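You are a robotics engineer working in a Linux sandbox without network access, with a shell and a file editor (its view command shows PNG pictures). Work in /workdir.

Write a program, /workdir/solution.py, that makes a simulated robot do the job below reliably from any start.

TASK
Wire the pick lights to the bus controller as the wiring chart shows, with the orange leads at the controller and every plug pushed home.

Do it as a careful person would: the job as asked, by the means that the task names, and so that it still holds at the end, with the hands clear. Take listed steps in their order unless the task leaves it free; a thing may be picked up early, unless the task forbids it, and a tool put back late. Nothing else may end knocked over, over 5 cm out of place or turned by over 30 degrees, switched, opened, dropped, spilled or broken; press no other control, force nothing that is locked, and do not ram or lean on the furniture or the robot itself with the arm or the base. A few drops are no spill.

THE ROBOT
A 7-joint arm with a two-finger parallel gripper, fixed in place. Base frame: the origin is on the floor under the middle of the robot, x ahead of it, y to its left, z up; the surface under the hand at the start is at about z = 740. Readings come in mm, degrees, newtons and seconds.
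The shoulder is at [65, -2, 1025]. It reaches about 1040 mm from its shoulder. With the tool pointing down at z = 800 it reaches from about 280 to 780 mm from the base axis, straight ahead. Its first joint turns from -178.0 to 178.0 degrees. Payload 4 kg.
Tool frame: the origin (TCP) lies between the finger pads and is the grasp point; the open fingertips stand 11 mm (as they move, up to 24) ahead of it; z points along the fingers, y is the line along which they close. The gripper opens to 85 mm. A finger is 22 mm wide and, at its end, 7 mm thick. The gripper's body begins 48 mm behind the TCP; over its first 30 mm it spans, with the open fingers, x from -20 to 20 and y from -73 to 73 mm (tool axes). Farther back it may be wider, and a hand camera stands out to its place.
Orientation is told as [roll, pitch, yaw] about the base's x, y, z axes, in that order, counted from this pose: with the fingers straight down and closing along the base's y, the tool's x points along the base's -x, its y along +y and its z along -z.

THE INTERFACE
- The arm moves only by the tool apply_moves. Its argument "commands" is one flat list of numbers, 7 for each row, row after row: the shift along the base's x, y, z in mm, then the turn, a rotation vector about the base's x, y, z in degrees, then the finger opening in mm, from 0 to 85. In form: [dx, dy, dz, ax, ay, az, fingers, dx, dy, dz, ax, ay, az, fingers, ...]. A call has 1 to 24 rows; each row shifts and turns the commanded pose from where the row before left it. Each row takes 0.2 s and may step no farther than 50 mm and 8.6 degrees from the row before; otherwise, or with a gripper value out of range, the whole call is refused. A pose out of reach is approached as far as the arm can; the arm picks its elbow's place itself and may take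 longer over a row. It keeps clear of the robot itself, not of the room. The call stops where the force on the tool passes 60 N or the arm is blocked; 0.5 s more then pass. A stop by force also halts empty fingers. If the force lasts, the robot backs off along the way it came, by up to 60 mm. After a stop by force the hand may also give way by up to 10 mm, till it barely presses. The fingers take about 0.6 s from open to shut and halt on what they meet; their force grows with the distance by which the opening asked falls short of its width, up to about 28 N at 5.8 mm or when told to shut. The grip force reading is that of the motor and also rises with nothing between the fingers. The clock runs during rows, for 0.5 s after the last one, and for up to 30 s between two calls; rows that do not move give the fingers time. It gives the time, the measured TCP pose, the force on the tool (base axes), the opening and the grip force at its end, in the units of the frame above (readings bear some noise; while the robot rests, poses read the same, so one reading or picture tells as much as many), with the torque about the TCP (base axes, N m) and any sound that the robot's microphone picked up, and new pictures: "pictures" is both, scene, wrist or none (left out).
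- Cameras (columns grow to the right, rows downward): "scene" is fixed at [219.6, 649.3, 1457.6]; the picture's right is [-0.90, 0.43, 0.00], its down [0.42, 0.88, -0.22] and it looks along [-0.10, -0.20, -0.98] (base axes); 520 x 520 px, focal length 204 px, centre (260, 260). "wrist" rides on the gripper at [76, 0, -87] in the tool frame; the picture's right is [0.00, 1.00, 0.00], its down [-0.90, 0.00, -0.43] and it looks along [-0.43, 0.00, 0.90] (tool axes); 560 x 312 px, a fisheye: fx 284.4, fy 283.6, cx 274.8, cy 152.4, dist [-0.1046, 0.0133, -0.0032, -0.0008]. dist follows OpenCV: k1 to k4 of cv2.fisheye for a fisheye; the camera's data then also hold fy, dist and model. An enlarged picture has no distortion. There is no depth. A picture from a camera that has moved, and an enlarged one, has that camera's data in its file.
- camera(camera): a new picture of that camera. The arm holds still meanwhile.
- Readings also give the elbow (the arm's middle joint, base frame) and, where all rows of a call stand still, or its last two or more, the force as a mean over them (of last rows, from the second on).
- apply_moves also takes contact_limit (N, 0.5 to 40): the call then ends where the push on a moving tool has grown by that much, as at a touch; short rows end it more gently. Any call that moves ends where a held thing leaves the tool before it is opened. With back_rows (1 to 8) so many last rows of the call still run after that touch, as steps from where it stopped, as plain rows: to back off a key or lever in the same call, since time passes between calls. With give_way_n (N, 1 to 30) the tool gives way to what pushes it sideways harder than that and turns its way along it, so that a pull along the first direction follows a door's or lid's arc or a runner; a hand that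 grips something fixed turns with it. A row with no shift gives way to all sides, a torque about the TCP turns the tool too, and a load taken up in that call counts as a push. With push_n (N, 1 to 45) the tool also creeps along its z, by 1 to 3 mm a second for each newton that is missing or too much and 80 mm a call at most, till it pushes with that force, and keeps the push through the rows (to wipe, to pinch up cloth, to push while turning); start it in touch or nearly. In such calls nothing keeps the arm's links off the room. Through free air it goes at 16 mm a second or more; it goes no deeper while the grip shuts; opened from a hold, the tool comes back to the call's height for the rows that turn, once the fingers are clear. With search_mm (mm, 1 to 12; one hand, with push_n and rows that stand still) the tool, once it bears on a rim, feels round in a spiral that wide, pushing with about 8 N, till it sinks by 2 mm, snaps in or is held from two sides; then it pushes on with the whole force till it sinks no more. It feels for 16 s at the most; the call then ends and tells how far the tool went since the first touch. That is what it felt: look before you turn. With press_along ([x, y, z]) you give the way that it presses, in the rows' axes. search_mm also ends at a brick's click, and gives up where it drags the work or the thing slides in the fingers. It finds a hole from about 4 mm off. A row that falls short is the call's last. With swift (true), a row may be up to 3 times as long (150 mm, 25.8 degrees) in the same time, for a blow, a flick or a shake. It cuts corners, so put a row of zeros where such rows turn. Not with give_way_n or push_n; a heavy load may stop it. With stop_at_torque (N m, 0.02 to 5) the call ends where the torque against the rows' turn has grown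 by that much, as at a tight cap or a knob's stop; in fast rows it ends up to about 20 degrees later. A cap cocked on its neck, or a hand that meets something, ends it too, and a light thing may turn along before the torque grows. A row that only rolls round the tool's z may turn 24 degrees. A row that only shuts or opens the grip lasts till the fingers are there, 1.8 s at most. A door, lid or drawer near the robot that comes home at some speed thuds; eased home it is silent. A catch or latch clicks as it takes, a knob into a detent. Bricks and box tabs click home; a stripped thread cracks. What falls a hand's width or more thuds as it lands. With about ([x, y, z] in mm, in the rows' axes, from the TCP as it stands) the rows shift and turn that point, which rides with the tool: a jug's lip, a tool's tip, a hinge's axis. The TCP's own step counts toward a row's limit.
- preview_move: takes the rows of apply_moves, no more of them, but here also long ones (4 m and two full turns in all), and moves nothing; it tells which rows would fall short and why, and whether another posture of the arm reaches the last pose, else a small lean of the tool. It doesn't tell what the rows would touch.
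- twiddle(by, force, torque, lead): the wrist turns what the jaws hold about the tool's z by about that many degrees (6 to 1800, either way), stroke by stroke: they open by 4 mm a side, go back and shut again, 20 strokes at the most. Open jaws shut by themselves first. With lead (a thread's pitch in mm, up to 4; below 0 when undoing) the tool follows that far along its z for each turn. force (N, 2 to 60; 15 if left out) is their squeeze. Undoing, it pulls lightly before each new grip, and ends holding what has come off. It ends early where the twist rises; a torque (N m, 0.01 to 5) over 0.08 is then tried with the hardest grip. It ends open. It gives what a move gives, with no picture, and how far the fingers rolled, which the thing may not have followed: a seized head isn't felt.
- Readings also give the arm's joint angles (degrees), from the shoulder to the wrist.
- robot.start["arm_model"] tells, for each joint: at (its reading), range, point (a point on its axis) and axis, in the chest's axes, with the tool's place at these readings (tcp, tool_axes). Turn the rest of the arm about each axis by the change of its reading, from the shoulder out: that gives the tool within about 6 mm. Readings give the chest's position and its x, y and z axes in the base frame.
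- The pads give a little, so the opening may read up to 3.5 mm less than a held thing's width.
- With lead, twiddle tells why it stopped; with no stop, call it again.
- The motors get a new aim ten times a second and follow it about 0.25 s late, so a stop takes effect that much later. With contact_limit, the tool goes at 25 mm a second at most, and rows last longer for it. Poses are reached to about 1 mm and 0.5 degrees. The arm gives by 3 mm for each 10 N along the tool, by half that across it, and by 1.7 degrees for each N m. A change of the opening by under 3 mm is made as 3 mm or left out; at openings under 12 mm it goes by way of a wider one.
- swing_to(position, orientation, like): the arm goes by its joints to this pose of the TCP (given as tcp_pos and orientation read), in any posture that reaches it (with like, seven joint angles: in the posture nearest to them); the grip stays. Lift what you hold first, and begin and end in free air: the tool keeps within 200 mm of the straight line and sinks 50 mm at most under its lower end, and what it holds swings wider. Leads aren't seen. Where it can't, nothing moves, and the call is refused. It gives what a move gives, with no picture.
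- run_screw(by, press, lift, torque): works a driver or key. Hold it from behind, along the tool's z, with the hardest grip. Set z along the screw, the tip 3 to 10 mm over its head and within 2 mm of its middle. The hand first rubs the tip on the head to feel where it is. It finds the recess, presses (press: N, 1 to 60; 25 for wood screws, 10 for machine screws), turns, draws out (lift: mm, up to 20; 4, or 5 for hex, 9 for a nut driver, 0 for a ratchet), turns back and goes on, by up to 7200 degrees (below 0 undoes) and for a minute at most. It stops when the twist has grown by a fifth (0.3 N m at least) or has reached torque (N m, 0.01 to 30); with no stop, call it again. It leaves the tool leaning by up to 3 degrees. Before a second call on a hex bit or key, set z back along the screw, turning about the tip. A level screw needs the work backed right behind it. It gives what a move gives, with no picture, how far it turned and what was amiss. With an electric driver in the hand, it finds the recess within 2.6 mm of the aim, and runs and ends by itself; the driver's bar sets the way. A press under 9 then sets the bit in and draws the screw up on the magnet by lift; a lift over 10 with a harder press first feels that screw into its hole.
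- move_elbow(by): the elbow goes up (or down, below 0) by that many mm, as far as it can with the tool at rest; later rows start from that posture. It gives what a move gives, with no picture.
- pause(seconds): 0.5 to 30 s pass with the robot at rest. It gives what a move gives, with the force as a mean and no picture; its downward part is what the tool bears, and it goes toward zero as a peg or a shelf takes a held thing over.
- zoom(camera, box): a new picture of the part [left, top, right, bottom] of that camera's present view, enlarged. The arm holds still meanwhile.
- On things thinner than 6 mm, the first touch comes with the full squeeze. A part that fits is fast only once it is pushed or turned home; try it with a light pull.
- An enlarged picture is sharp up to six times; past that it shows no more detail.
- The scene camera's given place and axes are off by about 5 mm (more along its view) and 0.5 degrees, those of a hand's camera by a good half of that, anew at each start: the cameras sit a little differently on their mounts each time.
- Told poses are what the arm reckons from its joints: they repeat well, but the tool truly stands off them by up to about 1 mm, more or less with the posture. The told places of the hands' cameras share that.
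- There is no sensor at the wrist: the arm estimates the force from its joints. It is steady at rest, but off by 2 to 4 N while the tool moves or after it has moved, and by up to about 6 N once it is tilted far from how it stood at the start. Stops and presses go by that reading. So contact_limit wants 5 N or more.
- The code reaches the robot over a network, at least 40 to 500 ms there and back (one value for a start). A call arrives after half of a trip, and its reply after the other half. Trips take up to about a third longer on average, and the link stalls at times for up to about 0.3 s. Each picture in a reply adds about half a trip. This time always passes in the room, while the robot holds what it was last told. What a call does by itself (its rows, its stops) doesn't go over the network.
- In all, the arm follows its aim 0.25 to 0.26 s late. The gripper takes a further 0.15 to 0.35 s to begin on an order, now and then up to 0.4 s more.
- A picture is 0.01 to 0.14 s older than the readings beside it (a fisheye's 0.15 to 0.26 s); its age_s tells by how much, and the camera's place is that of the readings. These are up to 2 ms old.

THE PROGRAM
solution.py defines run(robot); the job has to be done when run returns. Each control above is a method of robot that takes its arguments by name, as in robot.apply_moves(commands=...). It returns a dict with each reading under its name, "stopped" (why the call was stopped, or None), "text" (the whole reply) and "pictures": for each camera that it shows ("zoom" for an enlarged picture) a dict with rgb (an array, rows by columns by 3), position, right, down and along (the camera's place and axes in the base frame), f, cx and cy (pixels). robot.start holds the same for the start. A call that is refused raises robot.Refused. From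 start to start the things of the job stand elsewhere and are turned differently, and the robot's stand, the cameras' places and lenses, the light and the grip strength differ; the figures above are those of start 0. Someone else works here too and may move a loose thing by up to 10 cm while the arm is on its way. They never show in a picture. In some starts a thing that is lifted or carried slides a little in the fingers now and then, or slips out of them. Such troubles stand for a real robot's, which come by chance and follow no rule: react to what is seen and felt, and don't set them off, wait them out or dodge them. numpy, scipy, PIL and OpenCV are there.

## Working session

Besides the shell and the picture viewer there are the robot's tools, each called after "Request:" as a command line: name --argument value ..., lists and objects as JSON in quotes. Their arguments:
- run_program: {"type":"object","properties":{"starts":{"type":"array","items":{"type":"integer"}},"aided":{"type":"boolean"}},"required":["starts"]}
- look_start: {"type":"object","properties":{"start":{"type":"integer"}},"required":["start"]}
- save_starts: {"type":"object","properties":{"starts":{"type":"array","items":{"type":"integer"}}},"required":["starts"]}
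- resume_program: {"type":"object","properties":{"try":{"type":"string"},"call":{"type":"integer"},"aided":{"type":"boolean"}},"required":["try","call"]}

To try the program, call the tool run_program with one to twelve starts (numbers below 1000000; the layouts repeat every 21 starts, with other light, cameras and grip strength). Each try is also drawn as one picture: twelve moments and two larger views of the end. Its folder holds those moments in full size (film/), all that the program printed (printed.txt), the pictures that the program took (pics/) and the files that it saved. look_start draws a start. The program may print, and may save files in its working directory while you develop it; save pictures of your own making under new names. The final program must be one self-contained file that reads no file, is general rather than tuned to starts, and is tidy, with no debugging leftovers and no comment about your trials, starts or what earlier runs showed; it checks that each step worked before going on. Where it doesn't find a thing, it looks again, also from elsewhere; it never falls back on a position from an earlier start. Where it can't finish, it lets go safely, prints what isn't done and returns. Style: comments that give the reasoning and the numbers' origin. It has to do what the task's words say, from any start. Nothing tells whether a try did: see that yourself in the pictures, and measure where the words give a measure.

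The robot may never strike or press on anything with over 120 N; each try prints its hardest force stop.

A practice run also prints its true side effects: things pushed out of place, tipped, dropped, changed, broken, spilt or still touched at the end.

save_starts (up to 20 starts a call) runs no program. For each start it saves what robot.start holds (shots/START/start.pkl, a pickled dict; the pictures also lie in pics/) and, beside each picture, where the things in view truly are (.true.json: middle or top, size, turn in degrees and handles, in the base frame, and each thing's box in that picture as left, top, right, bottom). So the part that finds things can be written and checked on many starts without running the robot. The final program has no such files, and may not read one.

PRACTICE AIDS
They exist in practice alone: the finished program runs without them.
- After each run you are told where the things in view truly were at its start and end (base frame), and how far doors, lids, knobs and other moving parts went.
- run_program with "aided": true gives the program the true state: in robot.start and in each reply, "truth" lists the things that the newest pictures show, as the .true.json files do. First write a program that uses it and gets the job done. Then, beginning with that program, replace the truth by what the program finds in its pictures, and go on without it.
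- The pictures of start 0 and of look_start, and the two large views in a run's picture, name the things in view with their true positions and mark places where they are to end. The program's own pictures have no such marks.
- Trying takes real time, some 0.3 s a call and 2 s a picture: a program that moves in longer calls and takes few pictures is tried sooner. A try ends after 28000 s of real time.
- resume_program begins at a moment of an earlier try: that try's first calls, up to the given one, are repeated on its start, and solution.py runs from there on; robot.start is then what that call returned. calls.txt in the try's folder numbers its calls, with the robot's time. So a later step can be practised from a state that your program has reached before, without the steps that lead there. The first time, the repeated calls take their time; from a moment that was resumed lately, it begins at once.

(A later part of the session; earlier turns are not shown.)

Request:
run_program --starts '[29,21,25,28,30,31,32,34,35,36,37,38]'

```text
start 29: the program ran to its end; ended at 515 s after 379 calls; force stops 0; side effects: none; picture: runs/021_start29/film.png
truly, at the start (base frame, mm): orange lead middle [97.0, 758.0, 744.0]; orange plug middle [182.0, 838.0, 748.0], turned -63.0 degrees; orange plug middle [212.0, 779.0, 748.0], turned -63.0 degrees; teal lead middle [315.0, 430.0, 744.0]; teal plug middle [371.0, 532.0, 748.0], turned -46.0 degrees; teal plug middle [418.0, 485.0, 748.0], turned -46.0 degrees; teal lead middle [556.0, 78.0, 744.0]; teal plug middle [563.0, 194.0, 748.0], turned -20.0 degrees; teal plug middle [625.0, 172.0, 748.0], turned -20.0 degrees; teal lead middle [523.0, 206.0, 744.0]; teal plug middle [544.0, 316.0, 748.0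], turned -21.0 degrees; teal plug middle [606.0, 292.0, 748.0], turned -21.0 degrees; teal lead middle [417.0, 297.0, 744.0]; teal plug middle [463.0, 404.0, 748.0], turned -40.0 degrees; teal plug middle [514.0, 362.0, 748.0], turned -40.0 degrees; orange lead middle [229.0, 502.0, 744.0]
truly, at the end (base frame, mm): orange lead middle [256.0, 567.0, 760.0]; orange plug middle [280.0, 695.0, 776.0], turned -45.0 degrees; orange plug middle [383.0, 592.0, 775.0], turned -45.0 degrees; teal lead middle [373.0, 472.0, 761.0]; teal plug middle [351.0, 624.0, 776.0], turned -43.0 degrees; teal plug middle [524.0, 451.0, 776.0], turned -46.0 degrees; teal lead middle [536.0, 283.0, 761.0]; teal plug middle [596.0, 379.0, 776.0], turned -45.0 degrees; teal plug middle [634.0, 341.0, 776.0], turned -45.0 degrees; teal lead middle [512.0, 335.0, 764.0]; teal plug middle [492.0, 483.0, 776.0], turned -45.0 degrees; teal plug middle [666.0, 309.0, 776.0], turned -46.0 degrees; teal lead middle [433.0, 392.0, 759.0]; teal plug middle [454.0, 521.0, 776.0], turned -45.0 degrees; teal plug middle [563.0, 412.0, 776.0], turned -45.0 degrees; orange lead middle [292.0, 533.0, 759.0]
All six leads are in as the chart shows, and every plug is home.
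{'round': 2, 'shift': 1, 'the plug slipped out of the ': 1}

start 21: the program ran to its end; ended at 558 s after 353 calls; force stops 0; side effects: none; picture: runs/021_start21/film.png
truly, at the start (base frame, mm): orange lead middle [22.0, 713.0, 744.0]; orange plug middle [128.0, 762.0, 748.0], turned -82.0 degrees; orange plug middle [138.0, 696.0, 748.0], turned -82.0 degrees; teal lead middle [198.0, 507.0, 744.0]; teal plug middle [281.0, 592.0, 748.0], turned -63.0 degrees; teal plug middle [311.0, 533.0, 748.0], turned -63.0 degrees; teal lead middle [425.0, 142.0, 744.0]; teal plug middle [488.0, 241.0, 748.0], turned -49.0 degrees; teal plug middle [531.0, 191.0, 748.0], turned -49.0 degrees; teal lead middle [354.0, 234.0, 744.0]; teal plug middle [414.0, 334.0, 748.0], turned -47.0 degrees; teal plug middle [459.0, 286.0, 748.0], turned -47.0 degrees; teal lead middle [213.0, 328.0, 744.0]; teal plug middle [298.0, 408.0, 748.0], turned -63.0 degrees; teal plug middle [328.0, 349.0, 748.0], turned -63.0 degrees; orange lead middle [80.0, 513.0, 744.0]
truly, at the end (base frame, mm): orange lead middle [150.0, 603.0, 760.0]; orange plug middle [174.0, 730.0, 776.0], turned -45.0 degrees; orange plug middle [277.0, 627.0, 776.0], turned -45.0 degrees; teal lead middle [268.0, 508.0, 759.0]; teal plug middle [245.0, 659.0, 776.0], turned -44.0 degrees; teal plug middle [419.0, 486.0, 776.0], turned -45.0 degrees; teal lead middle [430.0, 318.0, 760.0]; teal plug middle [490.0, 415.0, 776.0], turned -45.0 degrees; teal plug middle [528.0, 377.0, 776.0], turned -45.0 degrees; teal lead middle [408.0, 367.0, 763.0]; teal plug middle [386.0, 518.0, 776.0], turned -44.0 degrees; teal plug middle [560.0, 344.0, 776.0], turned -45.0 degrees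; teal lead middle [327.0, 427.0, 759.0]; teal plug middle [348.0, 556.0, 776.0], turned -45.0 degrees; teal plug middle [457.0, 447.0, 776.0], turned -45.0 degrees; orange lead middle [186.0, 569.0, 759.0]
All six leads are in as the chart shows, and every plug is home.
{'round': 2, 'shift': 1}

start 25: the program ran to its end; ended at 1036 s after 867 calls; force stops 0; side effects: none; picture: runs/021_start25/film.png
truly, at the start (base frame, mm): orange lead middle [180.0, 616.0, 745.0]; orange plug middle [232.0, 724.0, 748.0], turned -48.0 degrees; orange plug middle [276.0, 675.0, 748.0], turned -48.0 degrees; teal lead middle [215.0, 355.0, 744.0]; teal plug middle [299.0, 437.0, 748.0], turned -62.0 degrees; teal plug middle [330.0, 379.0, 748.0], turned -62.0 degrees; teal lead middle [534.0, 82.0, 744.0]; teal plug middle [605.0, 176.0, 748.0], turned -51.0 degrees; teal plug middle [643.0, 124.0, 748.0], turned -55.0 degrees; teal lead middle [540.0, 197.0, 744.0]; teal plug middle [572.0, 310.0, 748.0], turned -32.0 degrees; teal plug middle [628.0, 275.0, 748.0], turned -32.0 degrees; teal lead middle [401.0, 357.0, 744.0]; teal plug middle [439.0, 468.0, 748.0], turned -35.0 degrees; teal plug middle [492.0, 430.0, 748.0], turned -35.0 degrees; orange lead middle [190.0, 511.0, 744.0]
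truly, at the end (base frame, mm): orange lead middle [261.0, 582.0, 748.0]; orange plug middle [238.0, 703.0, 748.0], turned -10.0 degrees; orange plug middle [294.0, 684.0, 748.0], turned -5.0 degrees; teal lead middle [469.0, 356.0, 760.0]; teal plug middle [489.0, 486.0, 777.0], turned -45.0 degrees; teal plug middle [598.0, 377.0, 776.0], turned -45.0 degrees; teal lead middle [572.0, 247.0, 760.0]; teal plug middle [631.0, 344.0, 776.0], turned -45.0 degrees; teal plug middle [669.0, 306.0, 776.0], turned -45.0 degrees; teal lead middle [550.0, 297.0, 761.0]; teal plug middle [528.0, 447.0, 776.0], turned -45.0 degrees; teal plug middle [702.0, 274.0, 776.0], turned -46.0 degrees; teal lead middle [409.0, 439.0, 759.0]; teal plug middle [386.0, 589.0, 776.0], turned -45.0 degrees; teal plug middle [560.0, 415.0, 776.0], turned -46.0 degrees; orange lead middle [327.0, 498.0, 759.0]
Not finished: the plugs could not all be put in.
controller IN has no plug; red OUT has no plug; green OUT may not be home; red IN may not be home; white OUT may not be home; green IN may not be home; blue OUT may not be home; white IN may not be home; blue IN may not be home; yellow OUT may not be home; yellow IN may not be home; controller OUT may not be home
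{'round': 60, 'shift': 60, 'the arm did not reach the pl': 2, 'there is no room to take the': 58, 'the plugs could not all be p': 1}

start 28: the program ran to its end; ended at 553 s after 371 calls; force stops 0; side effects: none; picture: runs/021_start28/film.png
truly, at the start (base frame, mm): orange lead middle [158.0, 628.0, 744.0]; orange plug middle [233.0, 718.0, 748.0], turned -56.0 degrees; orange plug middle [270.0, 663.0, 748.0], turned -56.0 degrees; teal lead middle [330.0, 356.0, 744.0]; teal plug middle [386.0, 459.0, 748.0], turned -46.0 degrees; teal plug middle [433.0, 411.0, 748.0], turned -46.0 degrees; teal lead middle [552.0, 20.0, 744.0]; teal plug middle [573.0, 135.0, 748.0], turned -27.0 degrees; teal plug middle [632.0, 106.0, 748.0], turned -27.0 degrees; teal lead middle [368.0, 208.0, 744.0]; teal plug middle [431.0, 307.0, 748.0], turned -49.0 degrees; teal plug middle [474.0, 257.0, 748.0], turned -49.0 degrees; teal lead middle [417.0, 329.0, 749.0]; teal plug middle [506.0, 404.0, 748.0], turned -68.0 degrees; teal plug middle [531.0, 343.0, 748.0], turned -68.0 degrees; orange lead middle [218.0, 474.0, 744.0]
truly, at the end (base frame, mm): orange lead middle [292.0, 532.0, 761.0]; orange plug middle [315.0, 660.0, 776.0], turned -45.0 degrees; orange plug middle [419.0, 556.0, 776.0], turned -45.0 degrees; teal lead middle [407.0, 437.0, 765.0]; teal plug middle [386.0, 589.0, 776.0], turned -44.0 degrees; teal plug middle [560.0, 415.0, 776.0], turned -46.0 degrees; teal lead middle [572.0, 247.0, 760.0]; teal plug middle [631.0, 344.0, 776.0], turned -45.0 degrees; teal plug middle [669.0, 306.0, 776.0], turned -45.0 degrees; teal lead middle [469.0, 355.0, 763.0]; teal plug middle [489.0, 486.0, 776.0], turned -45.0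 degrees; teal plug middle [598.0, 377.0, 776.0], turned -45.0 degrees; teal lead middle [550.0, 297.0, 760.0]; teal plug middle [528.0, 447.0, 776.0], turned -44.0 degrees; teal plug middle [701.0, 274.0, 776.0], turned -46.0 degrees; orange lead middle [327.0, 498.0, 758.0]
All six leads are in as the chart shows, and every plug is home.
{'round': 2, 'the plug has slid too far in': 1, 'shift': 1}

start 30: the program ran to its end; ended at 576 s after 335 calls; force stops 0; side effects: none; picture: runs/021_start30/film.png
truly, at the start (base frame, mm): orange lead middle [-9.0, 674.0, 744.0]; orange plug middle [93.0, 731.0, 748.0], turned -77.0 degrees; orange plug middle [108.0, 666.0, 748.0], turned -77.0 degrees; teal lead middle [222.0, 404.0, 744.0]; teal plug middle [272.0, 510.0, 748.0], turned -42.0 degrees; teal plug middle [321.0, 466.0, 748.0], turned -41.0 degrees; teal lead middle [513.0, 159.0, 744.0]; teal plug middle [572.0, 260.0, 748.0], turned -46.0 degrees; teal plug middle [617.0, 213.0, 748.0], turned -46.0 degrees; teal lead middle [350.0, 155.0, 744.0]; teal plug middle [378.0, 269.0, 748.0], turned -31.0 degrees; teal plug middle [435.0, 235.0, 748.0], turned -31.0 degrees; teal lead middle [336.0, 285.0, 744.0]; teal plug middle [382.0, 390.0, 748.0], turned -36.0 degrees; teal plug middle [435.0, 351.0, 748.0], turned -36.0 degrees; orange lead middle [99.0, 501.0, 744.0]
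truly, at the end (base frame, mm): orange lead middle [217.0, 537.0, 760.0]; orange plug middle [242.0, 662.0, 776.0], turned -45.0 degrees; orange plug middle [351.0, 554.0, 776.0], turned -45.0 degrees; teal lead middle [303.0, 472.0, 763.0]; teal plug middle [280.0, 624.0, 776.0], turned -44.0 degrees; teal plug middle [454.0, 450.0, 776.0], turned -45.0 degrees; teal lead middle [443.0, 332.0, 764.0]; teal plug middle [421.0, 483.0, 776.0], turned -45.0 degrees; teal plug middle [596.0, 309.0, 776.0], turned -45.0 degrees; teal lead middle [466.0, 282.0, 760.0]; teal plug middle [525.0, 380.0, 776.0], turned -45.0 degrees; teal plug middle [563.0, 341.0, 776.0], turned -45.0 degrees; teal lead middle [359.0, 396.0, 759.0]; teal plug middle [383.0, 521.0, 776.0], turned -45.0 degrees; teal plug middle [492.0, 412.0, 776.0], turned -45.0 degrees; orange lead middle [201.0, 559.0, 760.0]
All six leads are in as the chart shows, and every plug is home.
{'a cable lies over the plug': 1, 'round': 1}

start 31: the program ran to its end; ended at 493 s after 322 calls; force stops 0; side effects: none; picture: runs/021_start31/film.png
truly, at the start (base frame, mm): orange lead middle [188.0, 467.0, 744.0]; orange plug middle [199.0, 583.0, 748.0], turned -22.0 degrees; orange plug middle [260.0, 558.0, 748.0], turned -22.0 degrees; teal lead middle [305.0, 237.0, 744.0]; teal plug middle [310.0, 354.0, 748.0], turned -19.0 degrees; teal plug middle [372.0, 332.0, 748.0], turned -19.0 degrees; teal lead middle [589.0, 32.0, 744.0]; teal plug middle [630.0, 141.0, 748.0], turned -37.0 degrees; teal plug middle [683.0, 102.0, 748.0], turned -37.0 degrees; teal lead middle [521.0, 190.0, 744.0]; teal plug middle [591.0, 283.0, 748.0], turned -54.0 degrees; teal plug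 middle [630.0, 230.0, 748.0], turned -54.0 degrees; teal lead middle [417.0, 281.0, 744.0]; teal plug middle [433.0, 397.0, 748.0], turned -24.0 degrees; teal plug middle [493.0, 370.0, 748.0], turned -24.0 degrees; orange lead middle [278.0, 378.0, 744.0]
truly, at the end (base frame, mm): orange lead middle [292.0, 461.0, 762.0]; orange plug middle [315.0, 589.0, 776.0], turned -45.0 degrees; orange plug middle [419.0, 486.0, 776.0], turned -45.0 degrees; teal lead middle [408.0, 366.0, 765.0]; teal plug middle [386.0, 518.0, 776.0], turned -45.0 degrees; teal plug middle [560.0, 344.0, 776.0], turned -45.0 degrees; teal lead middle [550.0, 225.0, 762.0]; teal plug middle [528.0, 377.0, 776.0], turned -44.0 degrees; teal plug middle [702.0, 203.0, 776.0], turned -45.0 degrees; teal lead middle [572.0, 176.0, 760.0]; teal plug middle [631.0, 273.0, 776.0], turned -45.0 degrees; teal plug middle [669.0, 235.0, 776.0], turned -45.0 degrees; teal lead middle [469.0, 286.0, 759.0]; teal plug middle [489.0, 415.0, 776.0], turned -45.0 degrees; teal plug middle [598.0, 306.0, 776.0], turned -45.0 degrees; orange lead middle [322.0, 434.0, 759.0]
All six leads are in as the chart shows, and every plug is home.
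{}

start 32: the program ran to its end; ended at 582 s after 347 calls; force stops 0; side effects: none; picture: runs/021_start32/film.png
truly, at the start (base frame, mm): orange lead middle [571.0, 288.0, 744.0]; orange plug middle [640.0, 383.0, 748.0], turned -53.0 degrees; orange plug middle [680.0, 330.0, 748.0], turned -53.0 degrees; teal lead middle [554.0, 59.0, 744.0]; teal plug middle [668.0, 83.0, 748.0], turned -95.0 degrees; teal plug middle [663.0, 18.0, 748.0], turned -95.0 degrees; teal lead middle [400.0, -317.0, 743.0]; teal plug middle [514.0, -292.0, 748.0], turned -94.0 degrees; teal plug middle [509.0, -358.0, 748.0], turned -94.0 degrees; teal lead middle [406.0, -142.0, 744.0]; teal plug middle [521.0, -166.0, 748.0], turned -118.0 degrees; teal plug middle [490.0, -224.0, 748.0], turned -118.0 degrees; teal lead middle [535.0, -77.0, 744.0]; teal plug middle [650.0, -96.0, 748.0], turned -116.0 degrees; teal plug middle [621.0, -155.0, 748.0], turned -116.0 degrees; orange lead middle [495.0, 139.0, 744.0]
truly, at the end (base frame, mm): orange lead middle [582.0, 170.0, 761.0]; orange plug middle [690.0, 243.0, 776.0], turned -90.0 degrees; orange plug middle [689.0, 97.0, 776.0], turned -90.0 degrees; teal lead middle [598.0, 21.0, 761.0]; teal plug middle [689.0, 143.0, 776.0], turned -89.0 degrees; teal plug middle [689.0, -103.0, 776.0], turned -90.0 degrees; teal lead middle [579.0, -230.0, 759.0]; teal plug middle [689.0, -203.0, 776.0], turned -90.0 degrees; teal plug middle [689.0, -257.0, 776.0], turned -90.0 degrees; teal lead middle [583.0, -79.0, 759.0]; teal plug middle [689.0, -3.0, 776.0], turned -90.0 degrees; teal plug middle [689.0, -157.0, 776.0], turned -90.0 degrees; teal lead middle [599.0, -180.0, 758.0]; teal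 plug middle [689.0, -57.0, 776.0], turned -89.0 degrees; teal plug middle [689.0, -303.0, 776.0], turned -90.0 degrees; orange lead middle [583.0, 120.0, 759.0]
All six leads are in as the chart shows, and every plug is home.
{'round': 2, 'shift': 2}

start 34: the program ran to its end; ended at 554 s after 394 calls; force stops 0; side effects: none; picture: runs/021_start34/film.png
truly, at the start (base frame, mm): orange lead middle [447.0, 411.0, 746.0]; orange plug middle [530.0, 492.0, 748.0], turned -62.0 degrees; orange plug middle [563.0, 436.0, 748.0], turned -62.0 degrees; teal lead middle [514.0, 255.0, 744.0]; teal plug middle [628.0, 226.0, 748.0], turned -121.0 degrees; teal plug middle [594.0, 169.0, 748.0], turned -121.0 degrees; teal lead middle [436.0, -193.0, 744.0]; teal plug middle [552.0, -183.0, 748.0], turned -102.0 degrees; teal plug middle [539.0, -247.0, 748.0], turned -101.0 degrees; teal lead middle [359.0, -56.0, 744.0]; teal plug middle [465.0, -8.0, 748.0], turned -82.0 degrees; teal plug middle [474.0, -73.0, 748.0], turned -82.0 degrees; teal lead middle [360.0, 168.0, 744.0]; teal plug middle [474.0, 193.0, 748.0], turned -94.0 degrees; teal plug middle [469.0, 127.0, 748.0], turned -94.0 degrees; orange lead middle [429.0, 346.0, 744.0]
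truly, at the end (base frame, mm): orange lead middle [532.0, 320.0, 761.0]; orange plug middle [639.0, 393.0, 776.0], turned -90.0 degrees; orange plug middle [639.0, 247.0, 776.0], turned -90.0 degrees; teal lead middle [549.0, 171.0, 758.0]; teal plug middle [639.0, 293.0, 775.0], turned -89.0 degrees; teal plug middle [639.0, 47.0, 776.0], turned -91.0 degrees; teal lead middle [529.0, -80.0, 761.0]; teal plug middle [639.0, -53.0, 776.0], turned -90.0 degrees; teal plug middle [639.0, -107.0, 776.0], turned -90.0 degrees; teal lead middle [548.0, -29.0, 761.0]; teal plug middle [639.0, 93.0, 776.0], turned -89.0 degrees; teal plug middle [639.0, -153.0, 776.0], turned -91.0 degrees; teal lead middle [533.0, 69.0, 760.0]; teal plug middle [639.0, 147.0, 777.0], turned -90.0 degrees; teal plug middle [639.0, -7.0, 776.0], turned -90.0 degrees; orange lead middle [533.0, 270.0, 759.0]
All six leads are in as the chart shows, and every plug is home.
{'the plug slipped out of the ': 2, 'round': 2, 'shift': 1}

start 35: the program ran to its end; ended at 602 s after 316 calls; force stops 0; side effects: none; picture: runs/021_start35/film.png
truly, at the start (base frame, mm): orange lead middle [158.0, 728.0, 744.0]; orange plug middle [260.0, 785.0, 748.0], turned -77.0 degrees; orange plug middle [274.0, 720.0, 748.0], turned -77.0 degrees; teal lead middle [360.0, 334.0, 744.0]; teal plug middle [351.0, 450.0, 748.0], turned -12.0 degrees; teal plug middle [416.0, 437.0, 748.0], turned -12.0 degrees; teal lead middle [500.0, 48.0, 743.0]; teal plug middle [592.0, 119.0, 748.0], turned -69.0 degrees; teal plug middle [616.0, 57.0, 748.0], turned -69.0 degrees; teal lead middle [453.0, 217.0, 745.0]; teal plug middle [552.0, 281.0, 748.0], turned -74.0 degrees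; teal plug middle [570.0, 214.0, 748.0], turned -75.0 degrees; teal lead middle [479.0, 308.0, 744.0]; teal plug middle [504.0, 423.0, 748.0], turned -29.0 degrees; teal plug middle [561.0, 390.0, 748.0], turned -28.0 degrees; orange lead middle [161.0, 566.0, 744.0]
truly, at the end (base frame, mm): orange lead middle [292.0, 532.0, 760.0]; orange plug middle [315.0, 660.0, 776.0], turned -45.0 degrees; orange plug middle [419.0, 556.0, 776.0], turned -45.0 degrees; teal lead middle [408.0, 438.0, 761.0]; teal plug middle [386.0, 589.0, 776.0], turned -45.0 degrees; teal plug middle [560.0, 415.0, 776.0], turned -45.0 degrees; teal lead middle [572.0, 247.0, 760.0]; teal plug middle [631.0, 344.0, 776.0], turned -45.0 degrees; teal plug middle [669.0, 306.0, 776.0], turned -45.0 degrees; teal lead middle [550.0, 296.0, 763.0]; teal plug middle [528.0, 447.0, 776.0], turned -45.0 degrees; teal plug middle [702.0, 274.0, 776.0], turned -45.0 degrees; teal lead middle [469.0, 357.0, 758.0]; teal plug middle [489.0, 486.0, 776.0], turned -45.0 degrees; teal plug middle [598.0, 377.0, 776.0], turned -45.0 degrees; orange lead middle [327.0, 498.0, 759.0]
All six leads are in as the chart shows, and every plug is home.
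{}

start 36: the program ran to its end; ended at 474 s after 341 calls; force stops 0; side effects: none; picture: runs/021_start36/film.png
truly, at the start (base frame, mm): orange lead middle [92.0, 677.0, 744.0]; orange plug middle [190.0, 741.0, 748.0], turned -73.0 degrees; orange plug middle [209.0, 678.0, 748.0], turned -73.0 degrees; teal lead middle [233.0, 324.0, 744.0]; teal plug middle [240.0, 440.0, 748.0], turned -21.0 degrees; teal plug middle [301.0, 419.0, 748.0], turned -20.0 degrees; teal lead middle [499.0, 71.0, 744.0]; teal plug middle [555.0, 173.0, 748.0], turned -45.0 degrees; teal plug middle [601.0, 126.0, 748.0], turned -45.0 degrees; teal lead middle [352.0, 184.0, 744.0]; teal plug middle [447.0, 253.0, 748.0], turned -71.0 degrees; teal plug middle [469.0, 190.0, 748.0], turned -71.0 degrees; teal lead middle [377.0, 339.0, 744.0]; teal plug middle [452.0, 429.0, 748.0], turned -56.0 degrees; teal plug middle [489.0, 374.0, 748.0], turned -56.0 degrees; orange lead middle [212.0, 483.0, 744.0]
truly, at the end (base frame, mm): orange lead middle [220.0, 532.0, 760.0]; orange plug middle [245.0, 660.0, 776.0], turned -45.0 degrees; orange plug middle [348.0, 556.0, 776.0], turned -45.0 degrees; teal lead middle [336.0, 437.0, 767.0]; teal plug middle [315.0, 589.0, 776.0], turned -44.0 degrees; teal plug middle [489.0, 415.0, 776.0], turned -45.0 degrees; teal lead middle [501.0, 247.0, 760.0]; teal plug middle [560.0, 344.0, 776.0], turned -45.0 degrees; teal plug middle [599.0, 306.0, 776.0], turned -45.0 degrees; teal lead middle [479.0, 296.0, 762.0]; teal plug middle [457.0, 447.0, 776.0], turned -45.0 degrees; teal plug middle [631.0, 274.0, 776.0], turned -46.0 degrees; teal lead middle [398.0, 357.0, 758.0]; teal plug middle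 [419.0, 486.0, 776.0], turned -45.0 degrees; teal plug middle [528.0, 377.0, 776.0], turned -45.0 degrees; orange lead middle [256.0, 498.0, 759.0]
All six leads are in as the chart shows, and every plug is home.
{'round': 1, 'shift': 1}

start 37: the program ran to its end; ended at 477 s after 323 calls; force stops 0; side effects: none; picture: runs/021_start37/film.png
truly, at the start (base frame, mm): orange lead middle [108.0, 663.0, 744.0]; orange plug middle [191.0, 746.0, 748.0], turned -61.0 degrees; orange plug middle [223.0, 688.0, 748.0], turned -61.0 degrees; teal lead middle [345.0, 349.0, 744.0]; teal plug middle [380.0, 461.0, 748.0], turned -34.0 degrees; teal plug middle [435.0, 424.0, 748.0], turned -34.0 degrees; teal lead middle [580.0, 42.0, 744.0]; teal plug middle [635.0, 145.0, 748.0], turned -45.0 degrees; teal plug middle [682.0, 99.0, 748.0], turned -45.0 degrees; teal lead middle [524.0, 150.0, 744.0]; teal plug middle [549.0, 264.0, 748.0], turned -29.0 degrees; teal plug middle [607.0, 232.0, 748.0], turned -29.0 degrees; teal lead middle [370.0, 250.0, 744.0]; teal plug middle [431.0, 350.0, 748.0], turned -48.0 degrees; teal plug middle [475.0, 300.0, 748.0], turned -48.0 degrees; orange lead middle [246.0, 515.0, 744.0]
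truly, at the end (base frame, mm): orange lead middle [323.0, 502.0, 760.0]; orange plug middle [348.0, 627.0, 776.0], turned -45.0 degrees; orange plug middle [457.0, 518.0, 776.0], turned -46.0 degrees; teal lead middle [408.0, 438.0, 760.0]; teal plug middle [386.0, 589.0, 776.0], turned -44.0 degrees; teal plug middle [560.0, 415.0, 776.0], turned -46.0 degrees; teal lead middle [572.0, 247.0, 760.0]; teal plug middle [631.0, 344.0, 776.0], turned -45.0 degrees; teal plug middle [669.0, 306.0, 776.0], turned -45.0 degrees; teal lead middle [549.0, 296.0, 764.0]; teal plug middle [528.0, 447.0, 776.0], turned -44.0 degrees; teal plug middle [701.0, 274.0, 776.0], turned -46.0 degrees; teal lead middle [468.0, 357.0, 760.0]; teal plug middle [489.0, 486.0, 777.0], turned -45.0 degrees; teal plug middle [598.0, 377.0, 776.0], turned -45.0 degrees; orange lead middle [307.0, 524.0, 759.0]
All six leads are in as the chart shows, and every plug is home.
{'round': 1}

start 38: the program ran to its end; ended at 511 s after 360 calls; force stops 0; side effects: none; picture: runs/021_start38/film.png
truly, at the start (base frame, mm): orange lead middle [251.0, 406.0, 745.0]; orange plug middle [310.0, 513.0, 748.0], turned -43.0 degrees; orange plug middle [341.0, 467.0, 749.0], turned -35.0 degrees; teal lead middle [314.0, 158.0, 743.0]; teal plug middle [377.0, 256.0, 748.0], turned -49.0 degrees; teal plug middle [420.0, 206.0, 748.0], turned -49.0 degrees; teal lead middle [616.0, -94.0, 744.0]; teal plug middle [678.0, 5.0, 748.0], turned -48.0 degrees; teal plug middle [722.0, -44.0, 748.0], turned -48.0 degrees; teal lead middle [708.0, 3.0, 746.0]; teal plug middle [817.0, 46.0, 748.0], turned -50.0 degrees; teal lead middle [456.0, 81.0, 744.0]; teal plug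 middle [554.0, 145.0, 748.0], turned -73.0 degrees; teal plug middle [573.0, 82.0, 748.0], turned -73.0 degrees; orange lead middle [325.0, 359.0, 746.0]; orange plug middle [424.0, 415.0, 748.0], turned -78.0 degrees
truly, at the end (base frame, mm): orange lead middle [435.0, 318.0, 760.0]; orange plug middle [457.0, 447.0, 776.0], turned -45.0 degrees; orange plug middle [560.0, 344.0, 776.0], turned -45.0 degrees; teal lead middle [549.0, 225.0, 763.0]; teal plug middle [528.0, 376.0, 776.0], turned -44.0 degrees; teal plug middle [702.0, 203.0, 776.0], turned -46.0 degrees; teal lead middle [714.0, 35.0, 760.0]; teal plug middle [773.0, 132.0, 776.0], turned -45.0 degrees; teal plug middle [811.0, 94.0, 776.0], turned -45.0 degrees; teal lead middle [691.0, 85.0, 759.0]; teal plug middle [669.0, 235.0, 776.0], turned -45.0 degrees; teal plug middle [843.0, 61.0, 776.0], turned -46.0 degrees; teal lead middle [611.0, 144.0, 760.0]; teal plug middle [631.0, 273.0, 776.0], turned -45.0 degrees; teal plug middle [740.0, 164.0, 776.0], turned -45.0 degrees; orange lead middle [468.0, 286.0, 761.0]
All six leads are in as the chart shows, and every plug is home.
{'missing': 2, 'round': 1, 'shift': 1}
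```

```bash
cd /workdir && W=170 dev/ev 021_start25 'next_step|MISHAP|plan_shift|look_round' 34 | cut -c1-150; n=$(dev/ev 021_start25 'did not reach' 1 | cut -d' ' -f1); grep -B8 -A3 -m2 "did not reach" runs/021_start25/dev.txt | cut -c1-200
```

```text
#29 next_step ==== (-52,-14,8|9) -> 7 [1.1s]
#54 next_step ==== (-62,48,8|23) -> 2 [1.4s]
#78 next_step ==== (-67,-220,8|12) -> 11 [1.0s]
#102 next_step ==== (-79,-156,8|27) -> 6 [1.0s]
#126 next_step ==== (-154,-274,8|-6) -> 9 [0.7s]
#151 next_step ==== (-148,-338,8|-65) -> 10 [0.8s]
#176 next_step ==== (-205,65,8|-16) -> 8 [0.6s]
#200 next_step ==== (-163,88,8|77) -> 5 
#224 next_step ==== (-93,250,8|13) -> 4 
#244 next_step ==== (-114,316,8|63) -> 1 
#264 next_step ==== (-14,304,8|40) -> 3 
#272 look_round (-13,304,8|40) mate (-40,357,8|35) len 360 room [26, 26] [0.8s]
#272 plan_shift (-13,304,8|40) [-166  213] -> [-201  207] open 15 
#272 MISHAP in shift_lead the arm did not reach the place
#276 next_step ==== (-13,305,8|41) -> 3 
#284 look_round (-13,304,8|40) mate (-40,357,8|35) len 360 room [26, 26] [0.8s]
#284 plan_shift (-13,304,8|40) NONE 
#284 MISHAP in plug_in there is no room to take the plug
#286 next_step ==== (-14,304,8|40) -> 3 
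#294 look_round (-13,305,8|40) mate (-40,357,8|35) len 360 room [26, 26] [0.8s]
#294 plan_shift (-13,305,8|40) NONE 
#294 MISHAP in plug_in there is no room to take the plug
#296 next_step ==== (-14,305,8|40) -> 3 
#304 look_round (-14,304,8|40) mate (-40,358,8|35) len 360 room [26, 27] [0.8s]
#304 plan_shift (-14,304,8|40) NONE 
#304 MISHAP in plug_in there is no room to take the plug
#306 next_step ==== (-14,304,8|40) -> 3 
#314 look_round (-14,304,8|40) mate (-40,357,8|35) len 360 room [26, 26] [0.8s]
#314 plan_shift (-14,304,8|40) NONE 
#314 MISHAP in plug_in there is no room to take the plug
#316 next_step ==== (-12,304,8|40) -> 3 
#324 look_round (-14,304,8|40) mate (-39,357,8|35) len 360 room [25, 25] [0.8s]
#324 plan_shift (-14,304,8|40) NONE 
#324 MISHAP in plug_in there is no room to take the plug
   #269 t424 apply -174.0 152.1 303.3 F -1 -0 -1 w 27.7 0.1 J 107 75 135 98 -84 112 -139 
   #270 zoom
   #271 t426 apply -174.0 197.3 303.6 F -1 -0 -0 w 27.7 0.1 J 108 79 139 94 -89 117 -147 
   #272 zoom
look_round (-13,304,8|40) mate (-40,357,8|35) len 360 room [26, 26] [0.8s]
plan_shift (-13,304,8|40) [-166  213] -> [-201  207] open 15 
   #273 t428 apply -170.9 204.0 240.6 F -1 -0 -1 w 14.9 0.0 J 108 81 130 88 -86 115 -175 
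   #274 t429 apply -171.7 202.3 238.7 F -0 0 -0 w 14.9 0.0 J 106 82 131 88 -87 117 -175 
MISHAP in shift_lead the arm did not reach the place
   #275 t431 apply -119.5 263.5 294.2 F -1 -2 -0 w 14.9 0.1 J 98 68 116 54 -87 117 -175 
   #276 zoom
find_plugs   orange (-40,357,8|35)0.82 (-13,305,8|41)0.81 
--
   #591 t753 apply -173.7 150.4 303.3 F -1 1 -1 w 14.9 0.1 J 108 74 133 98 -83 110 -139 
   #592 zoom
   #593 t755 apply -174.2 197.8 303.7 F -1 -1 -2 w 14.9 0.1 J 108 79 139 94 -89 117 -147 
   #594 zoom
look_round (-14,304,8|40) mate (-40,358,8|35) len 354 room [26, 26] [0.9s]
plan_shift (-14,304,8|40) [-169  218] -> [-203  213] open 15 
   #595 t758 apply -172.5 204.2 253.4 F 0 1 -1 w 14.9 0.0 J 108 82 133 89 -86 116 -175 
   #596 t758 apply -172.4 204.1 253.5 F 0 1 -1 w 14.9 0.0 J 108 82 133 89 -86 116 -175 
MISHAP in shift_lead the arm did not reach the place
   #597 t760 apply -119.6 263.7 295.1 F -0 -0 -1 w 14.9 0.2 J 98 68 116 53 -87 117 -175 
   #598 zoom
find_plugs   orange (-40,358,8|35)0.81 (-14,305,8|41)0.77 
```

```bash
cd /workdir && grep "^   #[0-9]* t" runs/021_start25/dev.txt | awk '{for(i=1;i<=NF;i++) if($i=="J"){j=i}; if ($(j+2)>0 && $(j+3)>0 || $(j+6)>0 || $(j+2)<0) print}' | head -5 | cut -c1-170; echo; for r in runs/01[456]_*/ runs/021_*/; do echo -n "$(basename $r):$(grep "^   #[0-9]* t" $r/dev.txt | awk '{for(i=1;i<=NF;i++) if($i=="J"){j=i}; if ($(j+3)>-5 || $(j+6)>0 || $(j+2)<0) n++} END{print n+0}') "; done; echo; grep -v find_pl runs/021_start25/dev.txt | sed -n '/#19[0-9] /,/#22[5-9] /p' | cut -c1-150 | head -60
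```

```text
   #22 t43 apply -84.1 1.2 376.2 F -1 3 -4 w 85.1 0.1 J 83 7 40 111 -29 10 -153 
   #24 t46 apply -87.1 29.9 367.4 F -1 2 -3 w 85.1 0.1 J 90 9 45 107 -14 17 -171 
   #26 t48 apply -114.2 -0.5 299.4 F -1 -0 0 w 85.1 0.0 J 68 32 41 69 -22 80 -165 
   #28 t51 apply -113.5 -269.5 299.3 F -0 -1 0 w 85.1 0.0 J 34 42 38 51 -27 89 -140 
   #30 t55 apply 0.1 -14.2 178.0 F -0 -1 -1 w 85.1 0.0 J 58 53 37 51 -31 77 -164 

014_start0:0 014_start1:0 014_start13:0 014_start17:0 014_start19:0 014_start2:0 014_start3:0 014_start4:0 014_start5:0 014_start8:0 015_start10:0 015_start12:0 015_start14:0 015_start15:0 015_start16:0 015_start2:0 015_start3:0 015_start4:0 015_start6:0 015_start7:0 015_start8:0 015_start9:0 016_start11:0 016_start18:0 016_start21:0 016_start22:0 016_start23:0 016_start24:0 016_start26:0 016_start27:0 016_start29:0 016_start33:0 016_start4:0 016_start9:0 021_start21:0 021_start25:487 021_start28:0 021_start29:0 021_start30:0 021_start31:0 021_start32:0 021_start34:0 021_start35:0 021_start36:0 021_start37:0 021_start38:0 
   #190 t303 apply -20.4 -127.4 56.1 F -13 2 1 w 18.8 40.6 J 65 81 92 73 -90 88 -127  heard: snap
   #191 t304 apply -20.2 -127.4 56.3 F -22 3 3 w 18.8 40.6 J 65 81 92 72 -90 88 -127 
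   #192 t305 apply -20.4 -127.4 56.0 F -7 0 -1 w 18.8 40.5 J 65 81 93 73 -91 88 -126 
press True 
   #193 t307 apply -20.4 -127.4 56.0 F -3 0 -1 w 27.7 0.0 J 66 81 93 74 -92 88 -126 
   #194 t309 apply -34.9 -126.7 135.8 F -2 -0 -1 w 27.7 0.2 J 66 74 96 73 -86 93 -126 
   #195 t311 apply -113.6 0.1 299.8 F 0 -2 -0 w 27.7 0.1 J 82 54 95 69 -60 102 -142 
   #196 zoom
   #197 t314 apply -114.1 262.1 298.4 F -1 -1 -1 w 27.7 0.0 J 96 67 113 50 -86 117 -175 
   #198 zoom
   #199 t318 apply -113.1 -270.6 299.4 F -1 -1 -2 w 27.7 0.0 J 45 54 83 52 -62 103 -125 
   #200 zoom
survey (-93,250,8|13) (-33,311,8|-3) (-29,376,8|-3) (-109,314,8|14) (-163,88,8|77) 
rank_pairings   (-93,250,8|13)-(-109,314,8|14) (-33,311,8|-3)-(-29,376,8|-3) margin 78.3 
rank_pairings   (-15,-126,36|0)-(-163,88,8|77) margin 99.0 
next_step ==== (-163,88,8|77) -> 5 
   #201 t322 apply -109.6 89.4 178.6 F -1 -2 0 w 27.7 0.1 J 92 62 89 80 -66 89 -146 
   #202 zoom
find_again (-163,88,8|76) strays 0 
   #203 t325 apply -168.2 69.0 149.3 F 0 -0 -1 w 27.7 0.0 J 87 52 75 95 -62 81 -58 
   #204 t326 apply -168.2 68.4 101.0 F -1 -1 -2 w 27.7 0.0 J 86 56 72 98 -67 77 -55 
   #205 zoom
locate   (-163,88,8|76) 0.88 roll -0 pitch -0 
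   #206 t328 apply -165.4 79.0 54.6 F -2 -1 -0 w 27.7 0.1 J 86 60 68 99 -72 73 -53 
   #207 t330 apply -164.1 83.3 32.4 F -1 -2 -2 w 27.7 0.0 J 85 62 66 99 -74 72 -51 
   #208 t332 apply -164.5 83.6 32.0 F -1 -2 -1 w 19.1 41.3 J 85 62 66 99 -74 72 -51 
   #209 t334 apply -165.3 79.5 94.0 F -2 -1 -0 w 19.1 40.9 J 86 56 70 97 -67 76 -55 
   #210 t337 apply -70.6 27.0 93.7 F -2 -0 -0 w 19.1 41.1 J 87 67 81 88 -76 74 -134 
   #211 t339 apply -45.2 26.7 60.6 F 1 -0 -2 w 19.1 41.1 J 84 70 78 84 -78 72 -136 
   #212 zoom
measure_hold [-1.2  0.2 26.6] pitch -2.2 
   #213 t341 apply -33.7 27.3 63.0 F -2 -1 -1 w 19.1 40.5 J 76 73 77 66 -71 84 -147 
   #214 t343 apply -19.7 26.8 63.0 F -21 -0 3 w 19.1 40.9 J 73 74 76 59 -70 86 -151 
   #215 t344 apply -16.1 26.7 63.2 F -21 -1 4 w 18.8 41.1 J 73 74 76 58 -70 86 -152  heard: snap
   #216 t346 apply -16.5 26.7 62.8 F -4 -1 1 w 18.8 40.9 J 74 73 76 60 -71 85 -151 
press True 
   #217 t347 apply -15.9 27.6 62.7 F -1 -2 0 w 28.1 0.0 J 74 74 76 60 -71 85 -151 
   #218 t349 apply -18.3 25.9 135.6 F -1 -1 -1 w 27.7 0.1 J 73 68 79 56 -67 91 -153 
   #219 t352 apply -111.2 262.4 293.1 F 0 -1 -1 w 27.7 0.1 J 96 67 114 50 -87 117 -175 
   #220 zoom
   #221 t354 apply -113.3 0.0 300.0 F -2 -1 -1 w 28.1 0.2 J 82 53 94 69 -59 101 -142 
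   #222 zoom
   #223 t357 apply -112.8 -269.8 299.6 F -1 -0 0 w 27.7 0.0 J 45 55 85 52 -62 104 -126 
   #224 zoom
survey (-93,250,8|13) (-33,310,8|-3) (-29,376,8|-3) (-109,314,8|14) 
rank_pairings   (-93,250,8|13)-(-109,314,8|14) (-33,310,8|-3)-(-29,376,8|-3) margin 80.4 
next_step ==== (-93,250,8|13) -> 4 
   #225 t361 apply -42.3 245.3 179.4 F -0 -2 -1 w 28.1 0.2 J 90 75 103 48 -88 104 -175 
```

```bash
cd /workdir && head -16 runs/021_start25/dev.txt | cut -c1-200; head -28 runs/021_start25/calls.txt | tr '\n' ';'; echo; head -28 runs/016_start4/calls.txt | tr '\n' ';'; echo; for r in runs/016_*/ runs/021_*/; do echo "$(basename $r) $(grep -m1 "^   #[0-9]* t" $r/dev.txt | sed 's/.* J//') $(grep -c REFUSED $r/dev.txt) $(head -8 $r/calls.txt | grep -c swing)"; done; cat dev/kin2.py | head -50
```

```text
   #7 zoom
   #9 zoom
   #11 zoom
   #13 zoom
   #15 zoom
   #17 zoom
   #19 zoom
   #21 zoom
measure_rail [519.  477.7 776.1] 45.0 [-1.8 -0.8  0.9  0.1 -0.1  0.1] [1.9s]
   #22 t43 apply -84.1 1.2 376.2 F -1 3 -4 w 85.1 0.1 J 83 7 40 111 -29 10 -153 
   #23 zoom
   #24 t46 apply -87.1 29.9 367.4 F -1 2 -3 w 85.1 0.1 J 90 9 45 107 -14 17 -171 
   #25 zoom
find_plugs   orange (-33,310,8|-5)0.82 (-30,376,8|-4)0.81 (-93,250,8|13)0.80 (-108,315,8|18)0.42 
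find_plugs   teal (-64,50,8|10)0.88 
   #26 t48 apply -114.2 -0.5 299.4 F -1 -0 0 w 85.1 0.0 J 68 32 41 69 -22 80 -165 
1 4.3 s swing_to;2 11.2 s swing_to;3 15.3 s swing_to;4 17.2 s apply_moves;5 17.4 s camera;6 19.9 s apply_moves;7 20.1 s zoom;8 22.0 s apply_moves;9 22.2 s zoom;10 24.9 s apply_moves;11 25.1 s zoom;12 27.2 s apply_moves;13 27.4 s zoom;14 30.2 s apply_moves;15 30.4 s zoom;16 33.2 s apply_moves;17 33.4 s zoom;18 36.1 s apply_moves;19 36.3 s zoom;20 38.2 s apply_moves;21 38.4 s zoom;22 43.1 s apply_moves;23 43.3 s zoom;24 45.6 s apply_moves;25 45.9 s zoom;26 48.3 s apply_moves;27 48.5 s zoom;28 50.9 s apply_moves;
1 4.4 s swing_to;2 11.0 s swing_to;3 15.3 s swing_to;4 17.1 s apply_moves;5 17.2 s camera;6 18.5 s apply_moves;7 18.6 s camera;8 21.1 s apply_moves;9 21.2 s zoom;10 22.8 s apply_moves;11 22.9 s zoom;12 25.4 s apply_moves;13 25.5 s zoom;14 27.4 s apply_moves;15 27.5 s zoom;16 30.0 s apply_moves;17 30.1 s zoom;18 32.9 s apply_moves;19 33.0 s zoom;20 35.5 s apply_moves;21 35.6 s zoom;22 37.3 s apply_moves;23 37.4 s zoom;24 40.2 s move_elbow;25 42.8 s apply_moves;26 42.9 s zoom;27 45.8 s apply_moves;28 45.9 s zoom;
016_start11  -63 66 -71 84 -109 -55 -17  0 3
016_start18  -9 64 -70 88 -106 -55 -30  0 3
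016_start21  -6 59 -71 105 -99 -53 -52  0 3
016_start22  -9 66 -73 89 -103 -58 -32  0 3
016_start23  -12 24 -80 109 -98 -31 -71  0 3
016_start24  -20 66 -75 92 -105 -57 -24  0 3
016_start26  -13 67 -72 83 -108 -57 -20  0 3
016_start27  -13 67 -72 82 -108 -58 -20  0 3
016_start29  -9 65 -71 86 -106 -57 -29  0 3
016_start33  -9 65 -70 87 -106 -56 -29  0 3
016_start4  -12 67 -71 82 -107 -57 -22  0 3
016_start9  -10 61 -72 102 -101 -53 -45  0 3
021_start21  -6 60 -72 104 -98 -54 -52  0 3
021_start25  83 7 40 111 -29 10 -153  0 3
021_start28  -12 66 -71 84 -107 -57 -24  0 3
021_start29  -9 65 -71 87 -105 -57 -30  0 3
021_start30  -12 62 -73 101 -100 -55 -43  0 3
021_start31  -31 34 -102 116 -93 -40 -68  0 3
021_start32  -61 67 -70 80 -111 -57 -12  0 3
021_start34  -56 65 -77 99 -98 -59 -41  0 3
021_start35  -10 68 -70 77 -110 -58 -16  0 3
021_start36  -14 64 -74 97 -102 -56 -35  0 3
021_start37  -12 67 -71 81 -108 -57 -19  0 3
021_start38  -48 40 -90 103 -128 -26 -11  0 3
from kin import *
def swivel(pts):
    S,E,W=pts[1],pts[3],pts[5]; a=(W-S)/np.linalg.norm(W-S); u=np.array([0,0,1.])-a*a[2]; u/=np.linalg.norm(u); l=np.cross(u,a)
    return np.degrees(np.arctan2((E-S)@l,(E-S)@u))
def iks(p,R,sw):
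    az=np.degrees(np.arctan2(p[1],p[0]-65))
    def f(q):
        a,b,pts=fk(q); return np.r_[a-p,5*Rot.from_matrix(b@R.T).as_rotvec(degrees=True),swivel(pts)-sw]
    r=least_squares(f,[az+35,55,60,85,120,-55,30]); return r.x,np.abs(r.fun).max()
if __name__=='__main__':
  print(swivel(fk([90,20,45,105,140,-45,10])[2]),swivel(fk([108,96,130,111,95,-109,12])[2]))
  for p,y,pi in [((165,720,797),45,-20),((165,720,768),80,-20),((165,720,768),10,-20),((342,550,797),45,-20),((530,190,768),85,-20),((530,190,768),120,-20),((300,400,768),27,-20),((300,400,768),-10,-20),((300,400,768),-45,-20),((380,270,768),0,-20),((250,300,768),0,-20),((250,300,768),90,-20),((300,400,1100),45,0),((300,400,1100),45,10),((270,440,1130),45,-53),((300,400,900),45,-30),((165,700,900),45,0)]:
    print(p,y,pi,end=': ')
    for sw in (35,50,65):
        q,e=iks(np.array(p),Rof([0,pi,y]),sw); print(q,round(e,1),int(fk(q)[2][3][2]),end=' | ')
    print()
```

Request:
save_starts --starts '[25]'

```text
shots/25: start.pkl, pics/000_scene.true.json, pics/000_wrist.true.json
```

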